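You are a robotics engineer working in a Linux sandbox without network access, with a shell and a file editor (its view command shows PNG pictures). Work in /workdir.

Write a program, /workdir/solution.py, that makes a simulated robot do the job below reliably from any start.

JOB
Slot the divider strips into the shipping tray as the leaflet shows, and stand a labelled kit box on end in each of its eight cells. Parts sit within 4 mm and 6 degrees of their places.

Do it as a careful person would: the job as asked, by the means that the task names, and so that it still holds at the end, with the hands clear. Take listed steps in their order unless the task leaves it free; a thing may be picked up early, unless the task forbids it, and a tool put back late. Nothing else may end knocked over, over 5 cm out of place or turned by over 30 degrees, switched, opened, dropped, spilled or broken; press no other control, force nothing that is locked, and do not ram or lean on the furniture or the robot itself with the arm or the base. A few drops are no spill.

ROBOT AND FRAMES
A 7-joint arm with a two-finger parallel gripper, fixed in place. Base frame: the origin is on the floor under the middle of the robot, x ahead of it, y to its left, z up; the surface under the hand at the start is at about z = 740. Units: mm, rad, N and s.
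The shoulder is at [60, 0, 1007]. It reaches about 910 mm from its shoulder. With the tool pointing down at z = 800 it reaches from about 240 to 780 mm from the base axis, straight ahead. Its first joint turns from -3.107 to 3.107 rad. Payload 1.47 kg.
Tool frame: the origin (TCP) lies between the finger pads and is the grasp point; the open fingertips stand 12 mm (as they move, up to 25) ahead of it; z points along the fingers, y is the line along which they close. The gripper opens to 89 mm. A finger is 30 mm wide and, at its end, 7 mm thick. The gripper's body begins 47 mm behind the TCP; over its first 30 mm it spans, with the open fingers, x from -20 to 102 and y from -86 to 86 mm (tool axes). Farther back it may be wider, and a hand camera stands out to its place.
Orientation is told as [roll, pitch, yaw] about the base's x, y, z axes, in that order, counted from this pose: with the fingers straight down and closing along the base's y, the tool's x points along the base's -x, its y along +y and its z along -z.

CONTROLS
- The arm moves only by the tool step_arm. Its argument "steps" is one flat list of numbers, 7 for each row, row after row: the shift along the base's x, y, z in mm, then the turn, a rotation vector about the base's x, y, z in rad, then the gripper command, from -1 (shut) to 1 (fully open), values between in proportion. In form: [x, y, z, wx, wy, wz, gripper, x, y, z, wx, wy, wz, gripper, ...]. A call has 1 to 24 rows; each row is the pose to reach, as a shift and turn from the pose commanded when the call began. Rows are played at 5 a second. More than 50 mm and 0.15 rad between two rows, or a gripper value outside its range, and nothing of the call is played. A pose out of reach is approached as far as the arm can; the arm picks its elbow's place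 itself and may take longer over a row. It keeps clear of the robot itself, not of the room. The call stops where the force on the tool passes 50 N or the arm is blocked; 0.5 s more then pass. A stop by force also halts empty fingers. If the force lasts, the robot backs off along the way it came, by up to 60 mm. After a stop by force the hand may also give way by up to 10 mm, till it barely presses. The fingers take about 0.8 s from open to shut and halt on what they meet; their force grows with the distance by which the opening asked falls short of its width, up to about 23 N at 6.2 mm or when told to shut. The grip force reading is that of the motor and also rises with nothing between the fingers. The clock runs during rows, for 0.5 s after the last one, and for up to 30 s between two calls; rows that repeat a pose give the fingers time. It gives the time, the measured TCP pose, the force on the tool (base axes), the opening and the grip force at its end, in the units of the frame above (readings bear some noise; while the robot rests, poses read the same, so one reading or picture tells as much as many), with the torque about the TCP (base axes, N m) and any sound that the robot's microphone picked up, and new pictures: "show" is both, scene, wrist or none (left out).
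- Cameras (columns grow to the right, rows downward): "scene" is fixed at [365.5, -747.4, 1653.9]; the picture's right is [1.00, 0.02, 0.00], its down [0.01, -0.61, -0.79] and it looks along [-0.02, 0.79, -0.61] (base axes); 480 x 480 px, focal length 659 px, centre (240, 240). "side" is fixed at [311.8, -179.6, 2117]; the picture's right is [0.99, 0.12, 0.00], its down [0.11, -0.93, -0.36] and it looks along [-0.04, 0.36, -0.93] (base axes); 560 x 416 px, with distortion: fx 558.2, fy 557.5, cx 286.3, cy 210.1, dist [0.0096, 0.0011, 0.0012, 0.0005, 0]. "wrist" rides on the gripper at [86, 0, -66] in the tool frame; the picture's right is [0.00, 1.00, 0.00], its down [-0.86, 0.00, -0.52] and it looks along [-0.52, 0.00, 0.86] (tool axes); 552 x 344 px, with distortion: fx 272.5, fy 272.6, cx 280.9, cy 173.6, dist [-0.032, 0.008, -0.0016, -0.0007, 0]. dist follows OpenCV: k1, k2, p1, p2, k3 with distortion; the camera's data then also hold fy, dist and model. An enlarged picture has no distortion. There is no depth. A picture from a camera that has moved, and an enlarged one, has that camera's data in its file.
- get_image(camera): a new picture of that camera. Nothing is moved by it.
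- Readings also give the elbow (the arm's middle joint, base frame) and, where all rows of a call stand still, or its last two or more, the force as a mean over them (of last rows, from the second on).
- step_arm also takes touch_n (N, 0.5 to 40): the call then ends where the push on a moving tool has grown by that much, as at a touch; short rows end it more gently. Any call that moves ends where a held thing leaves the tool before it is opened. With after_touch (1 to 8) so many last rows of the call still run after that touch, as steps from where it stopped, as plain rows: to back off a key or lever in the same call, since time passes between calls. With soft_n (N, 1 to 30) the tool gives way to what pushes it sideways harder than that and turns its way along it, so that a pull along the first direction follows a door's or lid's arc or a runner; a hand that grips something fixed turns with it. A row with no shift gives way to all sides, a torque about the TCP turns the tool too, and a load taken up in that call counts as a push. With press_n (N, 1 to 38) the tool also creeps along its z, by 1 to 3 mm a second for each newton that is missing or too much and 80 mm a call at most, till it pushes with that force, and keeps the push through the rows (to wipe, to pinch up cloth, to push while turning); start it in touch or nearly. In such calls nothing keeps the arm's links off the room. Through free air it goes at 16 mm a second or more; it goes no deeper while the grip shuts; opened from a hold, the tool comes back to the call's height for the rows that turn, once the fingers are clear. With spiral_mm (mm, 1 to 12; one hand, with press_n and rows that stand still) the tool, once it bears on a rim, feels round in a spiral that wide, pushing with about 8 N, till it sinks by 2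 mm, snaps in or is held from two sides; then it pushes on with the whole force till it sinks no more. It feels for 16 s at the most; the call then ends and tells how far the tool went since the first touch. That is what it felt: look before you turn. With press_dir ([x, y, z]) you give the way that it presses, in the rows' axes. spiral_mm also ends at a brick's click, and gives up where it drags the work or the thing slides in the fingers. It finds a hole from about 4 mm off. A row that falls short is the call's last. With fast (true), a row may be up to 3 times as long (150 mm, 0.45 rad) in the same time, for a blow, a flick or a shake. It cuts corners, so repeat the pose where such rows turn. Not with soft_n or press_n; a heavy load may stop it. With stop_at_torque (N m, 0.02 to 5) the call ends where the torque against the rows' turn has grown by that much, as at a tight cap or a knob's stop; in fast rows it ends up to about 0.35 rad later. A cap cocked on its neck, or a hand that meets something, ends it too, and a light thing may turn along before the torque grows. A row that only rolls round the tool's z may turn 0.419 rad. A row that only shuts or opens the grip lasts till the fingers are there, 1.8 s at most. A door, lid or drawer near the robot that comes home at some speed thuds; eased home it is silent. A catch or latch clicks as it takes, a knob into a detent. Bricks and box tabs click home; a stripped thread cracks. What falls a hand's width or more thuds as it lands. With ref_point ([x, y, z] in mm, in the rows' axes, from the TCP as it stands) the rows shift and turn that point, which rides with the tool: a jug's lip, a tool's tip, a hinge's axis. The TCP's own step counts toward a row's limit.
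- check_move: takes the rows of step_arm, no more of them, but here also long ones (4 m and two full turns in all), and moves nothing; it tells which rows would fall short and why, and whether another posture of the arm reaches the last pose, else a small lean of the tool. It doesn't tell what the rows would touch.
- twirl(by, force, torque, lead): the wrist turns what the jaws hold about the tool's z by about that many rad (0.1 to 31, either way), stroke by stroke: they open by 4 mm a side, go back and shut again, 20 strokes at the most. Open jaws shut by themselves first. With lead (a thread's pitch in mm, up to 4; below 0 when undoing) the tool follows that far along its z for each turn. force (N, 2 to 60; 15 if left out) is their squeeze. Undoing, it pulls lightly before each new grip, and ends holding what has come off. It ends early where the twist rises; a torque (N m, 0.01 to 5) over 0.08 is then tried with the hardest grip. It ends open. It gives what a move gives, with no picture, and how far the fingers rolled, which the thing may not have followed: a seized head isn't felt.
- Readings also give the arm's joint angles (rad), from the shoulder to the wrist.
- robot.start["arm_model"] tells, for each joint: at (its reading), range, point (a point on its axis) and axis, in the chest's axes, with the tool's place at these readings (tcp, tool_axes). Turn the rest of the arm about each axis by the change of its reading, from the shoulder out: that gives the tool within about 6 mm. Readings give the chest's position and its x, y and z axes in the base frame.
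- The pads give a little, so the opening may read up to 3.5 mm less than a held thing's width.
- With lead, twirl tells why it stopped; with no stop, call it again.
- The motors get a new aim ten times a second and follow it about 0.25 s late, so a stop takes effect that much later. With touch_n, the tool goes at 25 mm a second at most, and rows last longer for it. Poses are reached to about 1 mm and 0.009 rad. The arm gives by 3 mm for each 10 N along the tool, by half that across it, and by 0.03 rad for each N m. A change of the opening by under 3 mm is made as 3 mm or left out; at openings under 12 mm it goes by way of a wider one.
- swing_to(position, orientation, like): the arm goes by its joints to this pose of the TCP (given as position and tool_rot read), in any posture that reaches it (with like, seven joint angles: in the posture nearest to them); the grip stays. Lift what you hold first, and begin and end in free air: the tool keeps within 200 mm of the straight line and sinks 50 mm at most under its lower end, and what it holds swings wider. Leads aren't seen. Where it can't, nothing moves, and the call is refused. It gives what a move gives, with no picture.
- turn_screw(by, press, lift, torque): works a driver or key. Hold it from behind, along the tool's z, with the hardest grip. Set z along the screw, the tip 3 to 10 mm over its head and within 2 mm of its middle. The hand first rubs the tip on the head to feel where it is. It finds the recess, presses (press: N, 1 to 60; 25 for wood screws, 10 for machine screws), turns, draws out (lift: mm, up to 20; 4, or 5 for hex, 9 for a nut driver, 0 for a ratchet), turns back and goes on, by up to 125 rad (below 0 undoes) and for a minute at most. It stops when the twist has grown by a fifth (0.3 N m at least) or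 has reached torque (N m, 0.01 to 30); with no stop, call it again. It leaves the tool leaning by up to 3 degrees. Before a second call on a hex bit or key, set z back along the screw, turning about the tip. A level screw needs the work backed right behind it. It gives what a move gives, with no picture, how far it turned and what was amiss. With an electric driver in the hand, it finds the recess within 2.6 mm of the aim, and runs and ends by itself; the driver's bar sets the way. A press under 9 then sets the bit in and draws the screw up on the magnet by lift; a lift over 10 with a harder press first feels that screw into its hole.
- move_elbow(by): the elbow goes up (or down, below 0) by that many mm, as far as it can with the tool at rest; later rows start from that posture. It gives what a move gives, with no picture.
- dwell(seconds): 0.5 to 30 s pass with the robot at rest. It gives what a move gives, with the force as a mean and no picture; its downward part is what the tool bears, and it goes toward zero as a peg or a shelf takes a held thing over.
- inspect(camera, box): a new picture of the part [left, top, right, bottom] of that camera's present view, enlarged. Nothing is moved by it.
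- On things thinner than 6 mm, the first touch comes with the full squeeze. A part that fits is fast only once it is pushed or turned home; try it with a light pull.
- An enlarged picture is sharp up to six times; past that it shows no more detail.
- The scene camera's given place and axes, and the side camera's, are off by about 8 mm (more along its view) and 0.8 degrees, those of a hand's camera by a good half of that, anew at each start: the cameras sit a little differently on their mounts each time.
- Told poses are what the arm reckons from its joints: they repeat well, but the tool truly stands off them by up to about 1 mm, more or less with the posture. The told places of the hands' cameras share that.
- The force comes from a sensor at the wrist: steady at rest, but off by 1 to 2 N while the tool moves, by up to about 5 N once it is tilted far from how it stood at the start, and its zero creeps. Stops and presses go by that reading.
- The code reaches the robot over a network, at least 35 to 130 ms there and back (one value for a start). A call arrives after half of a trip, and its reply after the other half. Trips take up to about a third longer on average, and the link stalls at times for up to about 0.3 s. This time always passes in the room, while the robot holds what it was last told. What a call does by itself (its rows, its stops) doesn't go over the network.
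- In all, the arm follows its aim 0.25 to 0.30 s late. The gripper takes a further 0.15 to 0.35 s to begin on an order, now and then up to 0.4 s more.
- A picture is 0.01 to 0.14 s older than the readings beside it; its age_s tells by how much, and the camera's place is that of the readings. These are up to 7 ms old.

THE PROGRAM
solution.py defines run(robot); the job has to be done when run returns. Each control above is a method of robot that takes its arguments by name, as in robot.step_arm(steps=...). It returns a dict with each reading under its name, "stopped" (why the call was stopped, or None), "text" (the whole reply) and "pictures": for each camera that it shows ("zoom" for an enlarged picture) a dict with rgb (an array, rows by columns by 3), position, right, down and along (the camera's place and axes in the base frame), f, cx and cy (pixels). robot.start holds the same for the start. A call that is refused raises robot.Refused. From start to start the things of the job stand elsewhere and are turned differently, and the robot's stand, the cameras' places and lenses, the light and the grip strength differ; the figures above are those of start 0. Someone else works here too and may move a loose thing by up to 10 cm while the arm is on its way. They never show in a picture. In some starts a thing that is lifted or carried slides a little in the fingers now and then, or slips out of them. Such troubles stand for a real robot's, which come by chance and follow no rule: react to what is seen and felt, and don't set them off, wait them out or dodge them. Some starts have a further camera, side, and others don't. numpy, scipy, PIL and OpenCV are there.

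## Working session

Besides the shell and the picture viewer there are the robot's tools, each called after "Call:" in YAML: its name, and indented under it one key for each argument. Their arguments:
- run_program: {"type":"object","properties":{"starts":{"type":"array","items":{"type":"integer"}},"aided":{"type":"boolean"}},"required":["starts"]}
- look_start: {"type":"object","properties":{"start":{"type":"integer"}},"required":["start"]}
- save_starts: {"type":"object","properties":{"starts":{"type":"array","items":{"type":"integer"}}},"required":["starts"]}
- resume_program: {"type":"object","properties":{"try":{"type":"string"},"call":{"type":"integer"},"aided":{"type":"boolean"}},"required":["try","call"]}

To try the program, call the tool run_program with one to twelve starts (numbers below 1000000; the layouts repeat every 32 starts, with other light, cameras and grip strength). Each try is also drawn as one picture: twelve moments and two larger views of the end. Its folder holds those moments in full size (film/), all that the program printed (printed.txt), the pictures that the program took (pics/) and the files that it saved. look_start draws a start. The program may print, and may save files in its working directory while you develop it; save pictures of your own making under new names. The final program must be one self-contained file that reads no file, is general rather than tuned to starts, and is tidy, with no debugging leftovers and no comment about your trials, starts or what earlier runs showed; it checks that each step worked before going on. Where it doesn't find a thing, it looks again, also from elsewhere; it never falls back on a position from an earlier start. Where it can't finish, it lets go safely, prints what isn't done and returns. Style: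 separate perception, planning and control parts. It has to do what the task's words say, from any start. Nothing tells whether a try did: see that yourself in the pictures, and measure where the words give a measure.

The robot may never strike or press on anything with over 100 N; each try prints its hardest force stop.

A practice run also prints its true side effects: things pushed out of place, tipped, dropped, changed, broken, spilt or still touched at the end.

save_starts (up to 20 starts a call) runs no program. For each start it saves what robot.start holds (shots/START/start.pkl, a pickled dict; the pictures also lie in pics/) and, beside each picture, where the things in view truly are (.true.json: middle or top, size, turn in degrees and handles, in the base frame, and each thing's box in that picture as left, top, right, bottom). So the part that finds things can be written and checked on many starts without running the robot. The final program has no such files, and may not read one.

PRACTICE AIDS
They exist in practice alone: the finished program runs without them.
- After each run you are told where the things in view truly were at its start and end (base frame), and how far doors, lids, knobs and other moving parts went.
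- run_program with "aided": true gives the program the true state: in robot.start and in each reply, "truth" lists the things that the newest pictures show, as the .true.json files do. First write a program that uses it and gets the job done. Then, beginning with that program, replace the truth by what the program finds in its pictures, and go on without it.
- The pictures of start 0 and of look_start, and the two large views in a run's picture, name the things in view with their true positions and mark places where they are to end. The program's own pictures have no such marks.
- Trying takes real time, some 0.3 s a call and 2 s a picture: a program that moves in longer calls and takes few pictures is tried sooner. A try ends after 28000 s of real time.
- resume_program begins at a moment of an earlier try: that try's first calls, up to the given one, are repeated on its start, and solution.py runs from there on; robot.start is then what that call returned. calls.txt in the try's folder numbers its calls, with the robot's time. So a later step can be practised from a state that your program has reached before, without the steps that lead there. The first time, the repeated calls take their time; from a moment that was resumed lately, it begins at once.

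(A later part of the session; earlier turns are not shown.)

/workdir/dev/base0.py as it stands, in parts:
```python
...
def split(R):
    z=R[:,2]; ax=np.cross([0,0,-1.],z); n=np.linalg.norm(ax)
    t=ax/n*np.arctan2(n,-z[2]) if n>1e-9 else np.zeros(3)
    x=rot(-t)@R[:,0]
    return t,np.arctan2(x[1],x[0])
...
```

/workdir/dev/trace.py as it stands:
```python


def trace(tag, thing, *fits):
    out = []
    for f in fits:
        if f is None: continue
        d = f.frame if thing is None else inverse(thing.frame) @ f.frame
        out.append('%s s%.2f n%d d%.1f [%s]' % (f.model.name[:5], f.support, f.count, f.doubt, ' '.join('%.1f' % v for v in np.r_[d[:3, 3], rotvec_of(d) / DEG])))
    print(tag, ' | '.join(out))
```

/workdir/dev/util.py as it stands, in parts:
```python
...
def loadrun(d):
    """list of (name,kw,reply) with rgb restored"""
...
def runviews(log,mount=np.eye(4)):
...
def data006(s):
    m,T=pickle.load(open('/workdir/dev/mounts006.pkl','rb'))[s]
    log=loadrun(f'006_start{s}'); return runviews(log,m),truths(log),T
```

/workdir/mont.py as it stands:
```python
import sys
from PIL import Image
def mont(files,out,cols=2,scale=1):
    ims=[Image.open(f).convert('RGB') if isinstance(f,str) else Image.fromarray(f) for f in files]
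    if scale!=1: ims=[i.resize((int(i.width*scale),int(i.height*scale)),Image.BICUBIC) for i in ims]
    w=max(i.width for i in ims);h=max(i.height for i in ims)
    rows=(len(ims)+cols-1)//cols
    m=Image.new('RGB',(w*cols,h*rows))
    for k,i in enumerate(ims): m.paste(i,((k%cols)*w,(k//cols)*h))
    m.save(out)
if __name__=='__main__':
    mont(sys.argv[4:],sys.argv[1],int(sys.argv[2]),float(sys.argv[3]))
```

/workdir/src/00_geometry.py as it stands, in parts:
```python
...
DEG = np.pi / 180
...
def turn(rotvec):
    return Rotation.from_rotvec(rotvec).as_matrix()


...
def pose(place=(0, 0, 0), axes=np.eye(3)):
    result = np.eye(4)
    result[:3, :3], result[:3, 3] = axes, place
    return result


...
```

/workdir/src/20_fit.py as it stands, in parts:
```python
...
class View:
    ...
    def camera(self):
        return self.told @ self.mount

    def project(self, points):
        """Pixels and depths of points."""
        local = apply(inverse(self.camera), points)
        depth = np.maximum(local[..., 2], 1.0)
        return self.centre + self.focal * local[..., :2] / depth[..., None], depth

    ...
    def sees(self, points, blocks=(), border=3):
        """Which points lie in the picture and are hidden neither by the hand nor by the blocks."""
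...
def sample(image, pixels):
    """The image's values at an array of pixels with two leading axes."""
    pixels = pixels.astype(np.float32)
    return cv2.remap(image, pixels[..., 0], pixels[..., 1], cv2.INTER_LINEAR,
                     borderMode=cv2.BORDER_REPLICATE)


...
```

```bash
cd /workdir; grep -n -B8 -A3 'held thing left the tool;' runs/008_start0/printed.txt | cut -c1-150 | tail -14; grep -B3 'blocked' runs/008_start0/printed.txt | cut -c1-150| head -5; echo; grep -B4 'sit in its' runs/008_start2/printed.txt | grep -v '^  #' | cut -c1-120; grep -E '^left|^--- ' runs/008_start2/printed.txt | tr '\n' ' '; echo; grep 'confirm tray' runs/008_start2/printed.txt | cut -c14-30 | tr '\n' '|'
```

```text
46-gone? beige s0.97 n161 d0.2 [0.0 -0.6 0.0 0.0 0.0 -0.0]
47-gone? beige s0.97 n212 d0.1 [0.1 -0.2 0.0 0.0 0.0 -0.1]
48-  #31 t80 [521.6, 12.9, 867.8] [0.001, 0.007, 2.698] [-0.1, 0.2, 0.3] 20.0 
49-  #32 t82 [520.1, 12.5, 828.0] [-0.003, -0.002, 2.698] [-0.2, 0.0, 0.2] 20.0 
50-confirm white s0.89 n115 d0.5 [-0.2 0.0 0.1 0.1 0.1 -0.1]
51-  #34 t84 [520.0, 12.5, 827.9] [-0.003, -0.002, 2.698] [-0.2, 0.0, 0.3] 4.1 
52-  #35 t86 [521.0, 12.7, 851.9] [-0.003, -0.002, 2.698] [-0.2, 0.1, 0.3] 4.1 
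53-hold white s0.90 n188 d0.4 [-0.0 -0.3 0.1 0.4 -0.0 0.2] | white s0.90 n189 d0.4 [-0.1 -0.3 -0.4 0.4 -0.0 0.2]
54:  #37 t88 [520.1, 12.7, 944.1] [-0.002, -0.005, 2.698] [-0.5, -0.1, 0.0] 0.0 row 7: the held thing left the tool; the commande
55:Looking again: the arm stopped in row 7: the held thing left the tool; the commanded pose is now the measured one.
56-  #38 t89 [520.2, 12.7, 944.0] [-0.002, -0.004, 2.698] [0.1, 0.3, 0.3] 16.0 
57-  #39 t91 [520.1, 12.7, 979.4] [-0.002, -0.004, 2.698] [0.1, 0.4, 0.1] 16.0 
58-  #40 t94 [520.1, 12.6, 1109.6] [-0.002, -0.004, 2.698] [-0.1, 0.0, 0.2] 88.8 
  #65 t150 [479.7, 531.0, 1057.5] [-0.122, 0.298, 2.415] [0.2, 0.1, 0.4] 88.8 
  #67 t153 [294.9, 635.0, 1058.0] [-0.115, 0.296, 2.733] [-0.2, -0.2, 0.3] 88.8 
  #69 t155 [86.8, 676.5, 1057.4] [-0.122, 0.3, 3.04] [0.3, 0.1, 0.6] 88.8 
  #71 t158 [-60.5, 665.4, 1058.7] [-0.119, 0.292, -3.019] [-2.7, -0.2, 0.4] 88.8 row 7: the arm was blocked (arm near the robot's 
Looking again: the arm stopped in row 7: the arm was blocked (arm near the robot's body); the commanded pose is now the measured one.

confirm tray s0.94 n317 d0.1 [-0.6 0.2 0.0 0.0 0.0 0.0]
at place white s0.87 n226 d1.7 [8.4 -0.5 9.2 -0.9 -3.9 0.0]
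Looking again: the white strip doesn't sit in its place.
--
confirm tray s0.95 n333 d0.1 [0.1 0.1 0.0 0.0 0.0 0.2]
at place beige s0.84 n201 d1.9 [-11.2 0.1 14.7 0.5 6.1 0.2]
Looking again: the beige strip doesn't sit in its place.
--
confirm tray s1.00 n299 d0.1 [-0.1 0.0 0.0 0.0 0.0 0.1]
at place beige s0.95 n201 d3.3 [-7.6 0.0 9.4 0.6 4.0 0.0]
Looking again: the beige strip doesn't sit in its place.
--
confirm tray s0.96 n323 d0.1 [0.4 -1.9 0.0 0.0 0.0 -1.0]
at place beige s0.89 n204 d3.1 [-9.5 -0.7 12.4 0.4 5.2 0.1]
Looking again: the beige strip doesn't sit in its place.
--
confirm tray s0.89 n209 d0.2 [-0.0 0.4 0.0 0.0 0.0 0.0]
at place kit b s0.68 n187 d0.9 [5.7 -2.3 1.5 0.0 -2.1 -0.9]
Looking again: the kit box doesn't sit in its place.
--
confirm tray s0.85 n173 d0.2 [0.6 -0.2 0.0 0.0 0.0 -0.1]
at place kit b s0.69 n173 d0.9 [-4.8 0.9 1.2 0.1 0.3 -0.1]
Looking again: the kit box doesn't sit in its place.
--
confirm tray s0.77 n115 d0.3 [-0.0 -0.0 0.0 0.0 0.0 -0.1]
at place kit b s0.64 n173 d1.0 [-7.8 -0.0 -0.6 0.0 0.3 0.2]
Looking again: the kit box doesn't sit in its place.
--
confirm tray s0.83 n127 d0.2 [0.2 0.0 0.0 0.0 0.0 0.0]
at place kit b s0.68 n173 d0.9 [-7.0 -0.9 -0.4 0.0 0.3 0.3]
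Looking again: the kit box doesn't sit in its place.
--- place 0 from [526.    52.71 789.  ] grip cost 0 open 20  left -2.4  --- place 1 from [559.55 102.37 789.  ] grip cost 2 open 20  left -0.6  --- place 2 from [592.24 152.43 789.  ] grip cost 2 open 20  left 0.2  --- place 3 from [625.87 202.15 789.  ] grip cost 2 open 20  left -2.5  --- place 4 from [151.08 404.79 815.  ] grip cost 2 open 58  left 1.1  --- place 5 from [190.77 477.19 815.  ] grip cost 2 open 58  left 12.5  --- place 6 from [ 42.25 539.19 815.  ] grip cost 2 open 58  left 12.7  --- place 7 from [244.75 541.08 815.  ] grip cost 2 open 58  left 12.7  --- place 8 from [101.21 611.4  815.  ] grip cost 3 open 58  left 59.1  left 1.0  --- place 9 from [160.74 654.56 815.  ] grip cost 3 open 58  left 59.8  left 60.2  left 60.6  left 62.2  left 11.3  --- place 10 from [329.01 627.55 815.  ] grip cost 2 open 58  left 60.8  left 59.9  left 60.5  left 61.6  left 11.1  --- place 11 from [267.19 764.32 815.  ] grip cost 52 open 68  --- place 11 from [210.65 652.03 815.  ] grip cost 2 open 58  --- place 11 from [216.56 538.2  815.  ] grip cost 2 open 58  --- place 11 from [220.42 537.35 815.  ] grip cost 2 open 58  
s0.91 n310 d0.1 [|s0.95 n271 d0.1 [|s0.94 n317 d0.1 [|s0.96 n310 d0.1 [|s0.98 n283 d0.1 [|s0.95 n333 d0.1 [|s0.98 n330 d0.1 [|s0.99 n278 d0.1 [|s1.00 n299 d0.1 [|s0.93 n304 d0.1 [|s0.93 n281 d0.1 [|s0.96 n323 d0.1 [|s1.00 n222 d0.2 [|s1.00 n220 d0.2 [|s0.96 n258 d0.2 [|s0.93 n203 d0.2 [|s0.96 n193 d0.2 [|s0.94 n255 d0.2 [|s0.98 n211 d0.2 [|s0.95 n186 d0.2 [|s0.88 n170 d0.2 [|s0.92 n251 d0.2 [|s0.84 n137 d0.3 [|s0.80 n115 d0.3 [|s0.83 n120 d0.3 [|s0.80 n113 d0.3 [|s0.89 n209 d0.2 [|s0.71 n117 d0.3 [|s0.71 n114 d0.3 [|s0.81 n125 d0.3 [|s0.71 n111 d0.3 [|s0.80 n125 d0.3 [|s0.85 n173 d0.2 [|s0.70 n109 d0.3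 [|s0.68 n103 d0.3 [|s0.84 n127 d0.3 [|s0.68 n103 d0.3 [|s0.81 n121 d0.3 [|s0.70 n105 d0.3 [|s0.80 n122 d0.3 [|s0.70 n106 d0.3 [|s0.80 n120 d0.3 [|s0.68 n103 d0.3 [|s0.78 n118 d0.3 [|s0.77 n115 d0.3 [|s0.67 n96 d0.3 [4|s0.65 n91 d0.3 [0|s0.87 n119 d0.3 [|s0.65 n89 d0.4 [-|s0.78 n108 d0.3 [|s0.65 n89 d0.4 [-|s0.80 n110 d0.3 [|s0.66 n91 d0.4 [-|s0.75 n103 d0.3 [|s0.64 n87 d0.4 [-|s0.81 n110 d0.3 [|s0.83 n127 d0.2 [|s0.53 n59 d0.5 [4|s0.55 n61 d0.5 [4|s0.54 n61 d0.5 [4|s0.57 n63 d0.5 [4|s0.54 n58 d0.5 [1|s0.55 n62 d0.5 [4|s0.54 n58 d0.5 [1|s0.55 n61 d0.5 [4|s0.57 n64 d0.5 [4|s0.54 n58 d0.5 [1|
```

```bash
cd /workdir/dev; cat >> util.py <<'E'
def runmount(d):
    import re
    l=[l for l in open(f'/workdir/runs/{d}/printed.txt') if l.startswith('mount')][0]
    a,b,c=[np.array(x.split(),float) for x in re.findall(r'\[(.*?)\]',l)]
    return pose(a,turn(b*DEG))
def rv(d):
    log=loadrun(d); return log,{v.call:v for v in runviews(log,runmount(d))}
E
python3 - <<'E'
from util import *
log,V=rv('008_start0')
for k in (67,69,71,72): print(log[k][2]['joint angles'],log[k][2]['elbow'])
print(log[72][2]['text'][-300:])
ks=sorted(V); ims=[V[k].rgb.astype(np.uint8) for k in ks if 40<k<48]
print([t for t in V[ks[-5]].truth if 'white' in t['name']])
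log,V=rv('008_start2')
import re
L=open('../runs/008_start2/printed.txt').read().split('\n')
i=[k for k,l in enumerate(L) if l.startswith('--- place 9')][0]
print('\n'.join(l[:130] for l in L[i:i+32]))
def callof(i): return int(re.match(r'  #(\d+)',[l for l in L[:i] if l.startswith('  #')][-1]).group(1))+1
cs=[callof(k) for k,l in enumerate(L) if l.startswith('confirm tray')]
ims+=[V[cs[j]].rgb.astype(np.uint8) for j in (12,21,29,30,-11,-1)]
mont(ims[:9],'/workdir/viz/b.png',3,1.15)
E
```

```text
[1.567, 0.892, -0.723, 0.623, 0.255, 1.618, 1.525] [95.1, 253.0, 1160.2]
[1.874, 0.86, -0.641, 0.665, 0.175, 1.588, 1.552] [15.0, 247.1, 1166.1]
[1.852, 0.799, 0.021, 0.663, -0.321, 1.606, 1.703] [-10.0, 237.0, 1174.0]
[1.848, 0.719, 0.014, 0.677, -0.332, 1.587, 1.709] [-5.1, 222.8, 1193.0]
pening: 88.8
gripper_force: 0.1
joint angles: [1.848, 0.719, 0.014, 0.677, -0.332, 1.587, 1.709]
elbow: [-5.1, 222.8, 1193.0]
joints allow a turn about the tool's z of: [1.222, -4.887]
chest position: [-0.2, 0.1, 1007.2]
chest axes: [[1.0, 0.0, 0.0], [0.0, 1.0, 0.0], [0.0, 0.0, 1.0]]
stops so far: 1
[{'name': 'white divider strip', 'centre': [517.0, 48.0, 792.0], 'size': [203.0, 4.0, 88.0], 'yaw': -26.0, 'tilt': 46, 'foot_top_z': [759.0, 824.0]}]
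--- place 9 from [160.74 654.56 815.  ] grip cost 3 open 58 
  #417 t760 [555.3, 354.1, 1010.1] [-0.133, 0.063, -2.924] [0.0, 0.1, 0.5] 70.5 
  #418 t764 [160.5, 654.4, 966.2] [-0.002, -0.003, 2.344] [0.1, 0.1, 0.5] 70.5 
confirm kit b s0.71 n176 d0.2 [-0.1 -0.4 0.0 0.0 0.0 0.2]
gone? kit b s0.82 n274 d0.1 [-0.7 -0.1 0.0 0.0 0.0 0.4]
  #420 t766 [160.9, 654.2, 936.0] [0.005, 0.0, 2.335] [0.1, 0.1, 0.6] 58.5 
  #421 t768 [160.3, 654.2, 896.0] [0.0, -0.003, 2.344] [0.1, 0.0, 0.6] 58.5 
confirm kit b s0.82 n191 d0.5 [0.1 -0.3 0.3 0.1 0.0 0.1]
  #423 t770 [160.4, 654.2, 896.2] [0.0, -0.003, 2.344] [0.1, 0.3, 0.6] 42.0 
  #424 t772 [160.3, 654.4, 908.2] [0.0, -0.003, 2.344] [0.3, 0.2, -0.9] 42.0 
hold kit b s0.82 n192 d0.6 [-0.1 0.2 0.1 0.1 0.1 -0.0] | kit b s0.82 n192 d0.6 [-0.1 0.2 0.1 0.1 0.1 -0.0]
  #426 t774 [160.0, 651.8, 1072.7] [-0.059, -0.044, 2.344] [0.2, 0.1, -1.0] 42.0 
  #427 t779 [446.7, 374.7, 1072.6] [0.002, -0.002, 2.365] [0.1, 0.0, -0.8] 42.0 
hold kit b s0.75 n175 d0.7 [0.1 -0.2 0.4 -0.1 -0.1 0.0] | kit b s0.75 n175 d0.7 [0.1 -0.2 0.4 -0.1 -0.1 0.0]
confirm tray s0.70 n109 d0.3 [4.5 0.1 0.0 0.0 0.0 -0.1]
  #429 t781 [449.6, 372.4, 1072.8] [0.002, -0.002, 2.375] [0.1, -0.1, -0.9] 42.0 
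  #430 t782 [450.4, 371.3, 1072.3] [0.002, -0.002, 2.365] [0.1, 0.0, -0.8] 42.0 
  #431 t784 [449.4, 371.6, 1072.2] [0.004, -0.002, 2.376] [0.2, 0.1, -0.8] 42.0 
hold kit b s0.76 n177 d0.7 [-0.2 -0.0 -0.3 0.1 0.1 -0.1] | kit b s0.76 n177 d0.7 [-0.2 -0.0 -0.3 0.1 0.1 -0.1]
confirm tray s0.68 n103 d0.3 [0.7 -0.1 0.0 0.0 0.0 -0.0]
  #433 t786 [450.5, 371.2, 1072.9] [0.003, -0.002, 2.366] [0.3, -0.1, -0.8] 42.0 
  #434 t787 [450.5, 371.0, 1072.4] [0.005, 0.0, 2.37] [0.1, 0.0, -0.9] 42.0 
  #435 t789 [450.6, 371.1, 1072.9] [0.005, 0.0, 2.37] [0.1, 0.0, -1.0] 42.0 
  #436 t792 [450.2, 371.6, 996.4] [0.005, 0.0, 2.37] [0.4, 0.1, -0.7] 42.0 
hold kit b s0.80 n186 d0.6 [0.1 -0.4 -0.1 -0.1 -0.1 0.2] | kit b s0.80 n186 d0.6 [0.1 -0.4 -0.1 -0.1 -0.1 0.2]
confirm tray s0.84 n127 d0.3 [1.3 -0.1 0.0 0.0 0.0 -0.0]
  #438 t794 [450.8, 370.1, 996.1] [0.0, -0.005, 2.37] [0.3, 0.0, -1.0] 42.0 
  #439 t796 [450.8, 370.1, 995.3] [0.0, -0.005, 2.37] [0.3, 0.0, -0.9] 42.0 
  #440 t797 [451.9, 371.1, 996.3] [0.002, 0.009, 2.37] [0.3, 0.1, -0.9] 42.0 
  #441 t799 [451.1, 370.1, 995.6] [-0.002, -0.005, 2.37] [0.2, 0.0, -0.9] 42.0 
  #442 t800 [451.2, 370.2, 996.0] [0.007, 0.0, 2.361] [0.3, -0.2, -1.0] 42.0 
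  #443 t802 [451.1, 370.1, 995.6] [0.0, -0.005, 2.37] [0.4, 0.0, -0.9] 42.0 
```

View /workdir/viz/b.png

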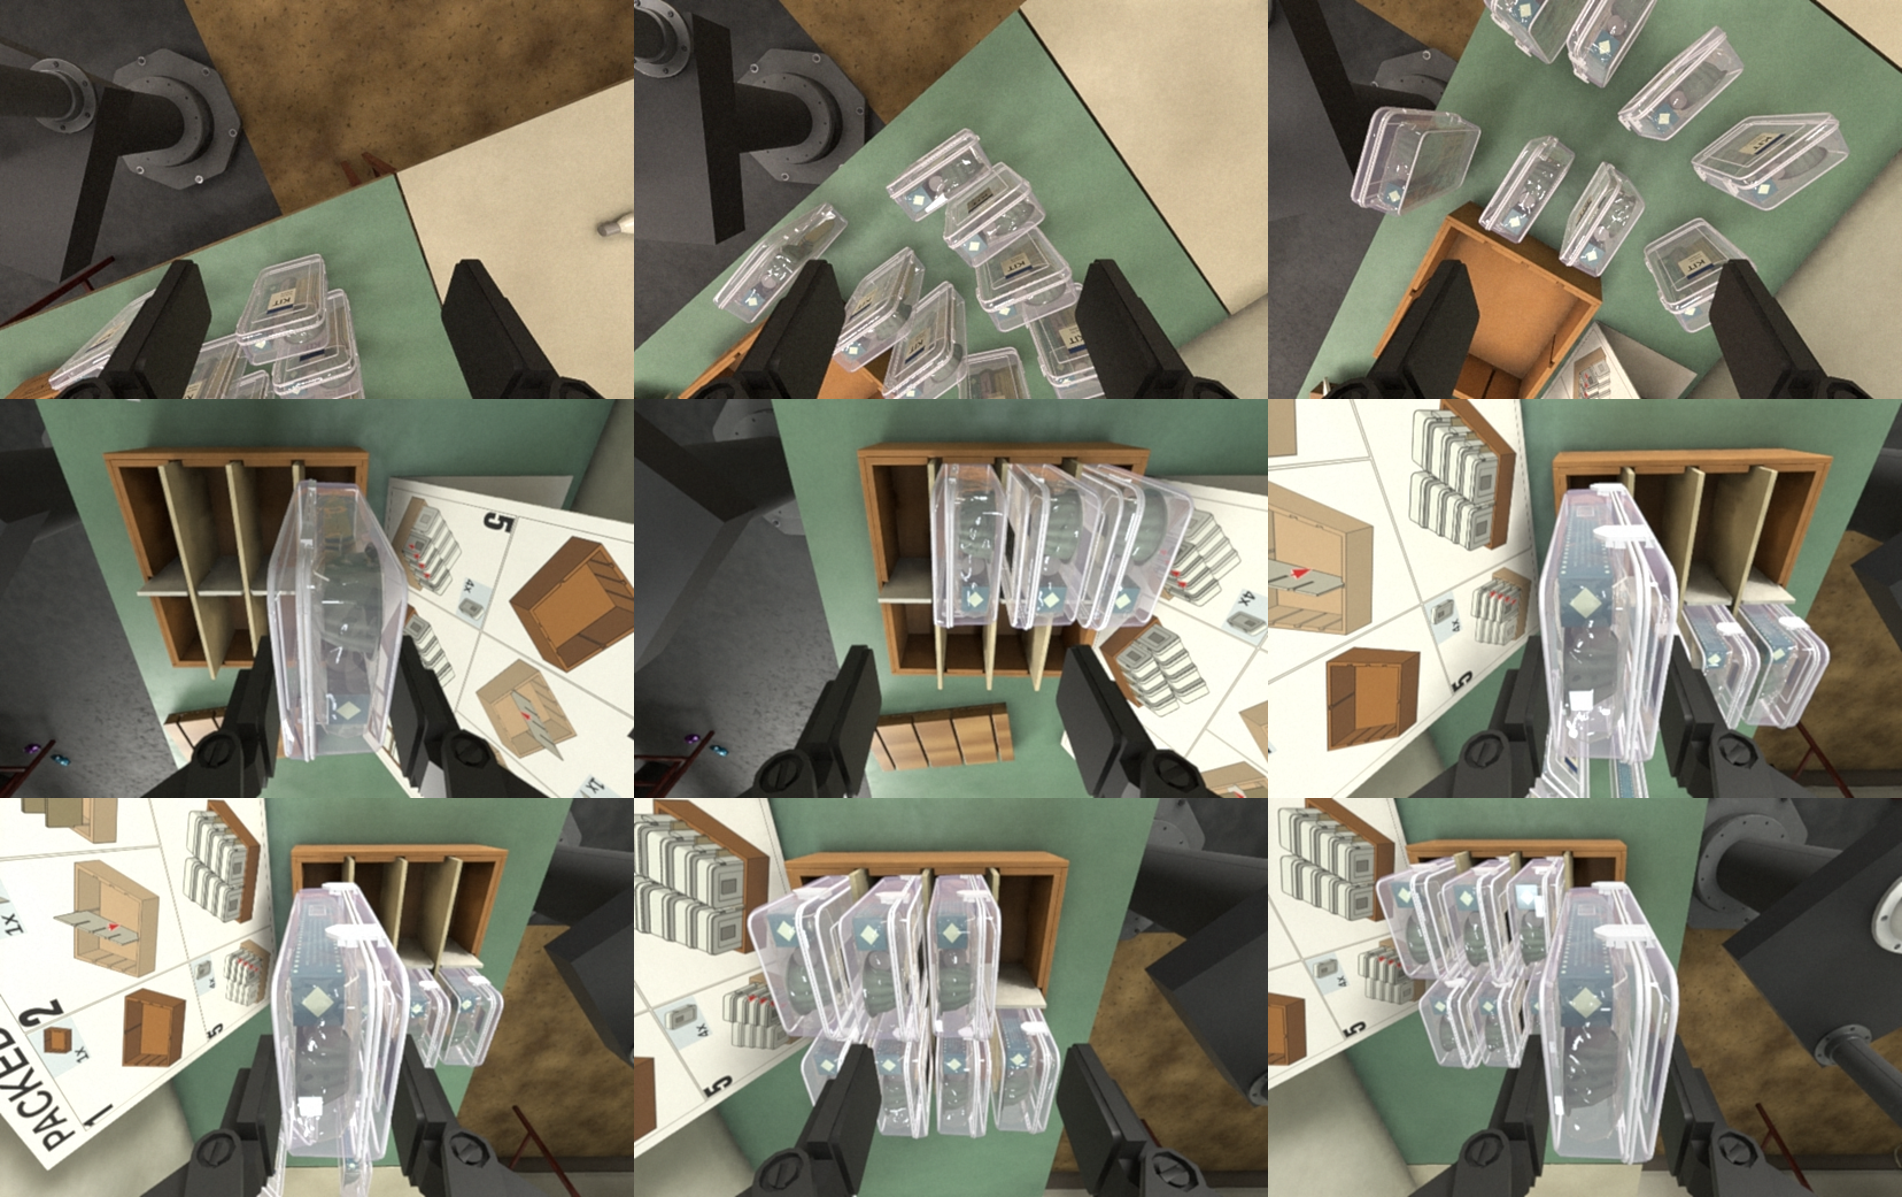

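```bash
cd /workdir/runs/008_start0; ls film; python3 /workdir/mont.py /workdir/viz/a.png 2 1 $(ls film/*.png | tail -2); cd /workdir/dev; python3 - <<'E'
from util import *
log,V=rv('008_start0')
for k in (71,72): print(np.array(log[k][1]['steps']).reshape(-1,7)[:,:6].round(2).tolist(), log[k][2]['text'][:420].replace('\n',' | '))
print(max((r['joint angles'][0],k) for k,(n,kw,r) in enumerate(log) if 'joint angles' in r))
E
```

```text
00_0s.png
01_8s.png
02_21s.png
03_33s.png
04_78s.png
05_84s.png
06_97s.png
07_103s.png
08_116s.png
09_139s.png
10_158s.png
11_160s.png
[[-10.99, 0.34, 0.09, -0.0, 0.0, 0.02], [-36.64, 0.44, 0.1, -0.0, 0.0, 0.05], [-73.25, -1.09, 0.1, -0.0, 0.0, 0.11], [-109.72, -4.6, 0.1, -0.0, 0.0, 0.16], [-145.95, -10.08, 0.1, -0.0, 0.0, 0.22], [-181.82, -17.51, 0.1, -0.0, 0.0, 0.27], [-203.14, -22.89, 0.1, -0.0, 0.0, 0.3], [-210.21, -24.82, 0.1, -0.0, 0.0, 0.32], [-210.21, -24.82, 0.1, -0.0, 0.0, 0.32]] t: 157.8 | position: [-60.5, 665.4, 1058.7] | tool_rot: [-0.119, 0.292, -3.019] | contact_force: [-2.7, -0.2, 0.4] | ft_torque: [-0.01, -0.2, -0.05] | opening: 88.8 | gripper_force: 0.3 | joint angles: [1.852, 0.799, 0.021, 0.663, -0.321, 1.606, 1.703] | elbow: [-10.0, 237.0, 1174.0] | joints allow a turn about the tool's z of: [0.698, -4.887] | chest position: [-0.7, -0.0, 1007.2] | chest axes: [[1.0, 0.0002, 0.0005], [-0.0002, 1.0, 0.00
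[[0.06, -0.35, 5.44, 0.01, 0.0, -0.0], [0.19, -1.16, 18.14, 0.03, 0.0, -0.0], [0.38, -2.33, 36.27, 0.06, 0.01, -0.0], [0.49, -3.02, 47.15, 0.08, 0.01, -0.0], [0.53, -3.26, 50.78, 0.09, 0.01, -0.0], [0.53, -3.26, 50.78, 0.09, 0.01, -0.0]] t: 159.6 | position: [-52.2, 663.7, 1109.0] | tool_rot: [-0.21, 0.29, -3.054] | contact_force: [0.4, -0.3, 0.3] | ft_torque: [0.02, 0.07, 0.01] | opening: 88.8 | gripper_force: 0.1 | joint angles: [1.848, 0.719, 0.014, 0.677, -0.332, 1.587, 1.709] | elbow: [-5.1, 222.8, 1193.0] | joints allow a turn about the tool's z of: [1.222, -4.887] | chest position: [-0.2, 0.1, 1007.2] | chest axes: [[1.0, 0.0, 0.0], [0.0, 1.0, 0.0], [0.0, 0.0, 1.0]
(1.874, 69)
```

View /workdir/viz/a.png

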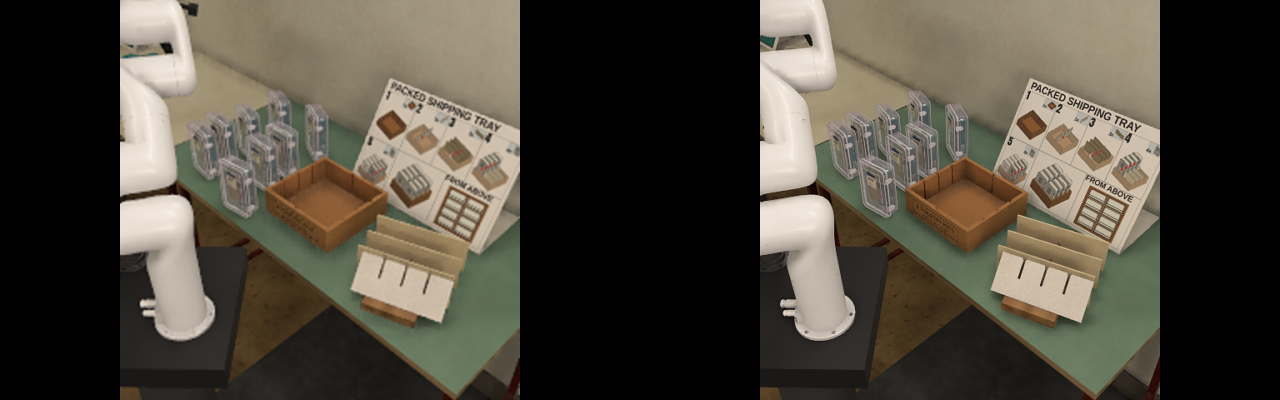

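```bash
cd /workdir/dev; python3 - <<'E'
from util import *
ims=[]
for s in (0,4,9):
    V,TT,T=data006(s)
    xx,yy=np.meshgrid(np.arange(-400,1100,2.5),np.arange(1100,-400,-2.5)); P=np.dstack([xx,yy,740+0*xx])
    out=np.zeros(P.shape,np.uint8); best=np.full(xx.shape,1e9)
    for v in V[:11]:
        ok=v.sees(P); d=np.linalg.norm(P[...,:2]-v.camera[:2,3],axis=2); m=ok&(d<best); best[m]=d[m]
        out[m]=sample(v.rgb,v.project(P)[0])[m]
    out=np.uint8(255*(out/255.)**.7)
    for k in range(-400,1100,100):
        for j in range(-400,1100,100): cv2.circle(out,(int((k+400)/2.5),int((1100-j)/2.5)),3 if k==0 or j==0 else 1,(255,0,0),-1)
    ims.append(out)
mont(ims,'/workdir/viz/b.png',3)
E
```

```text
(no output)
```

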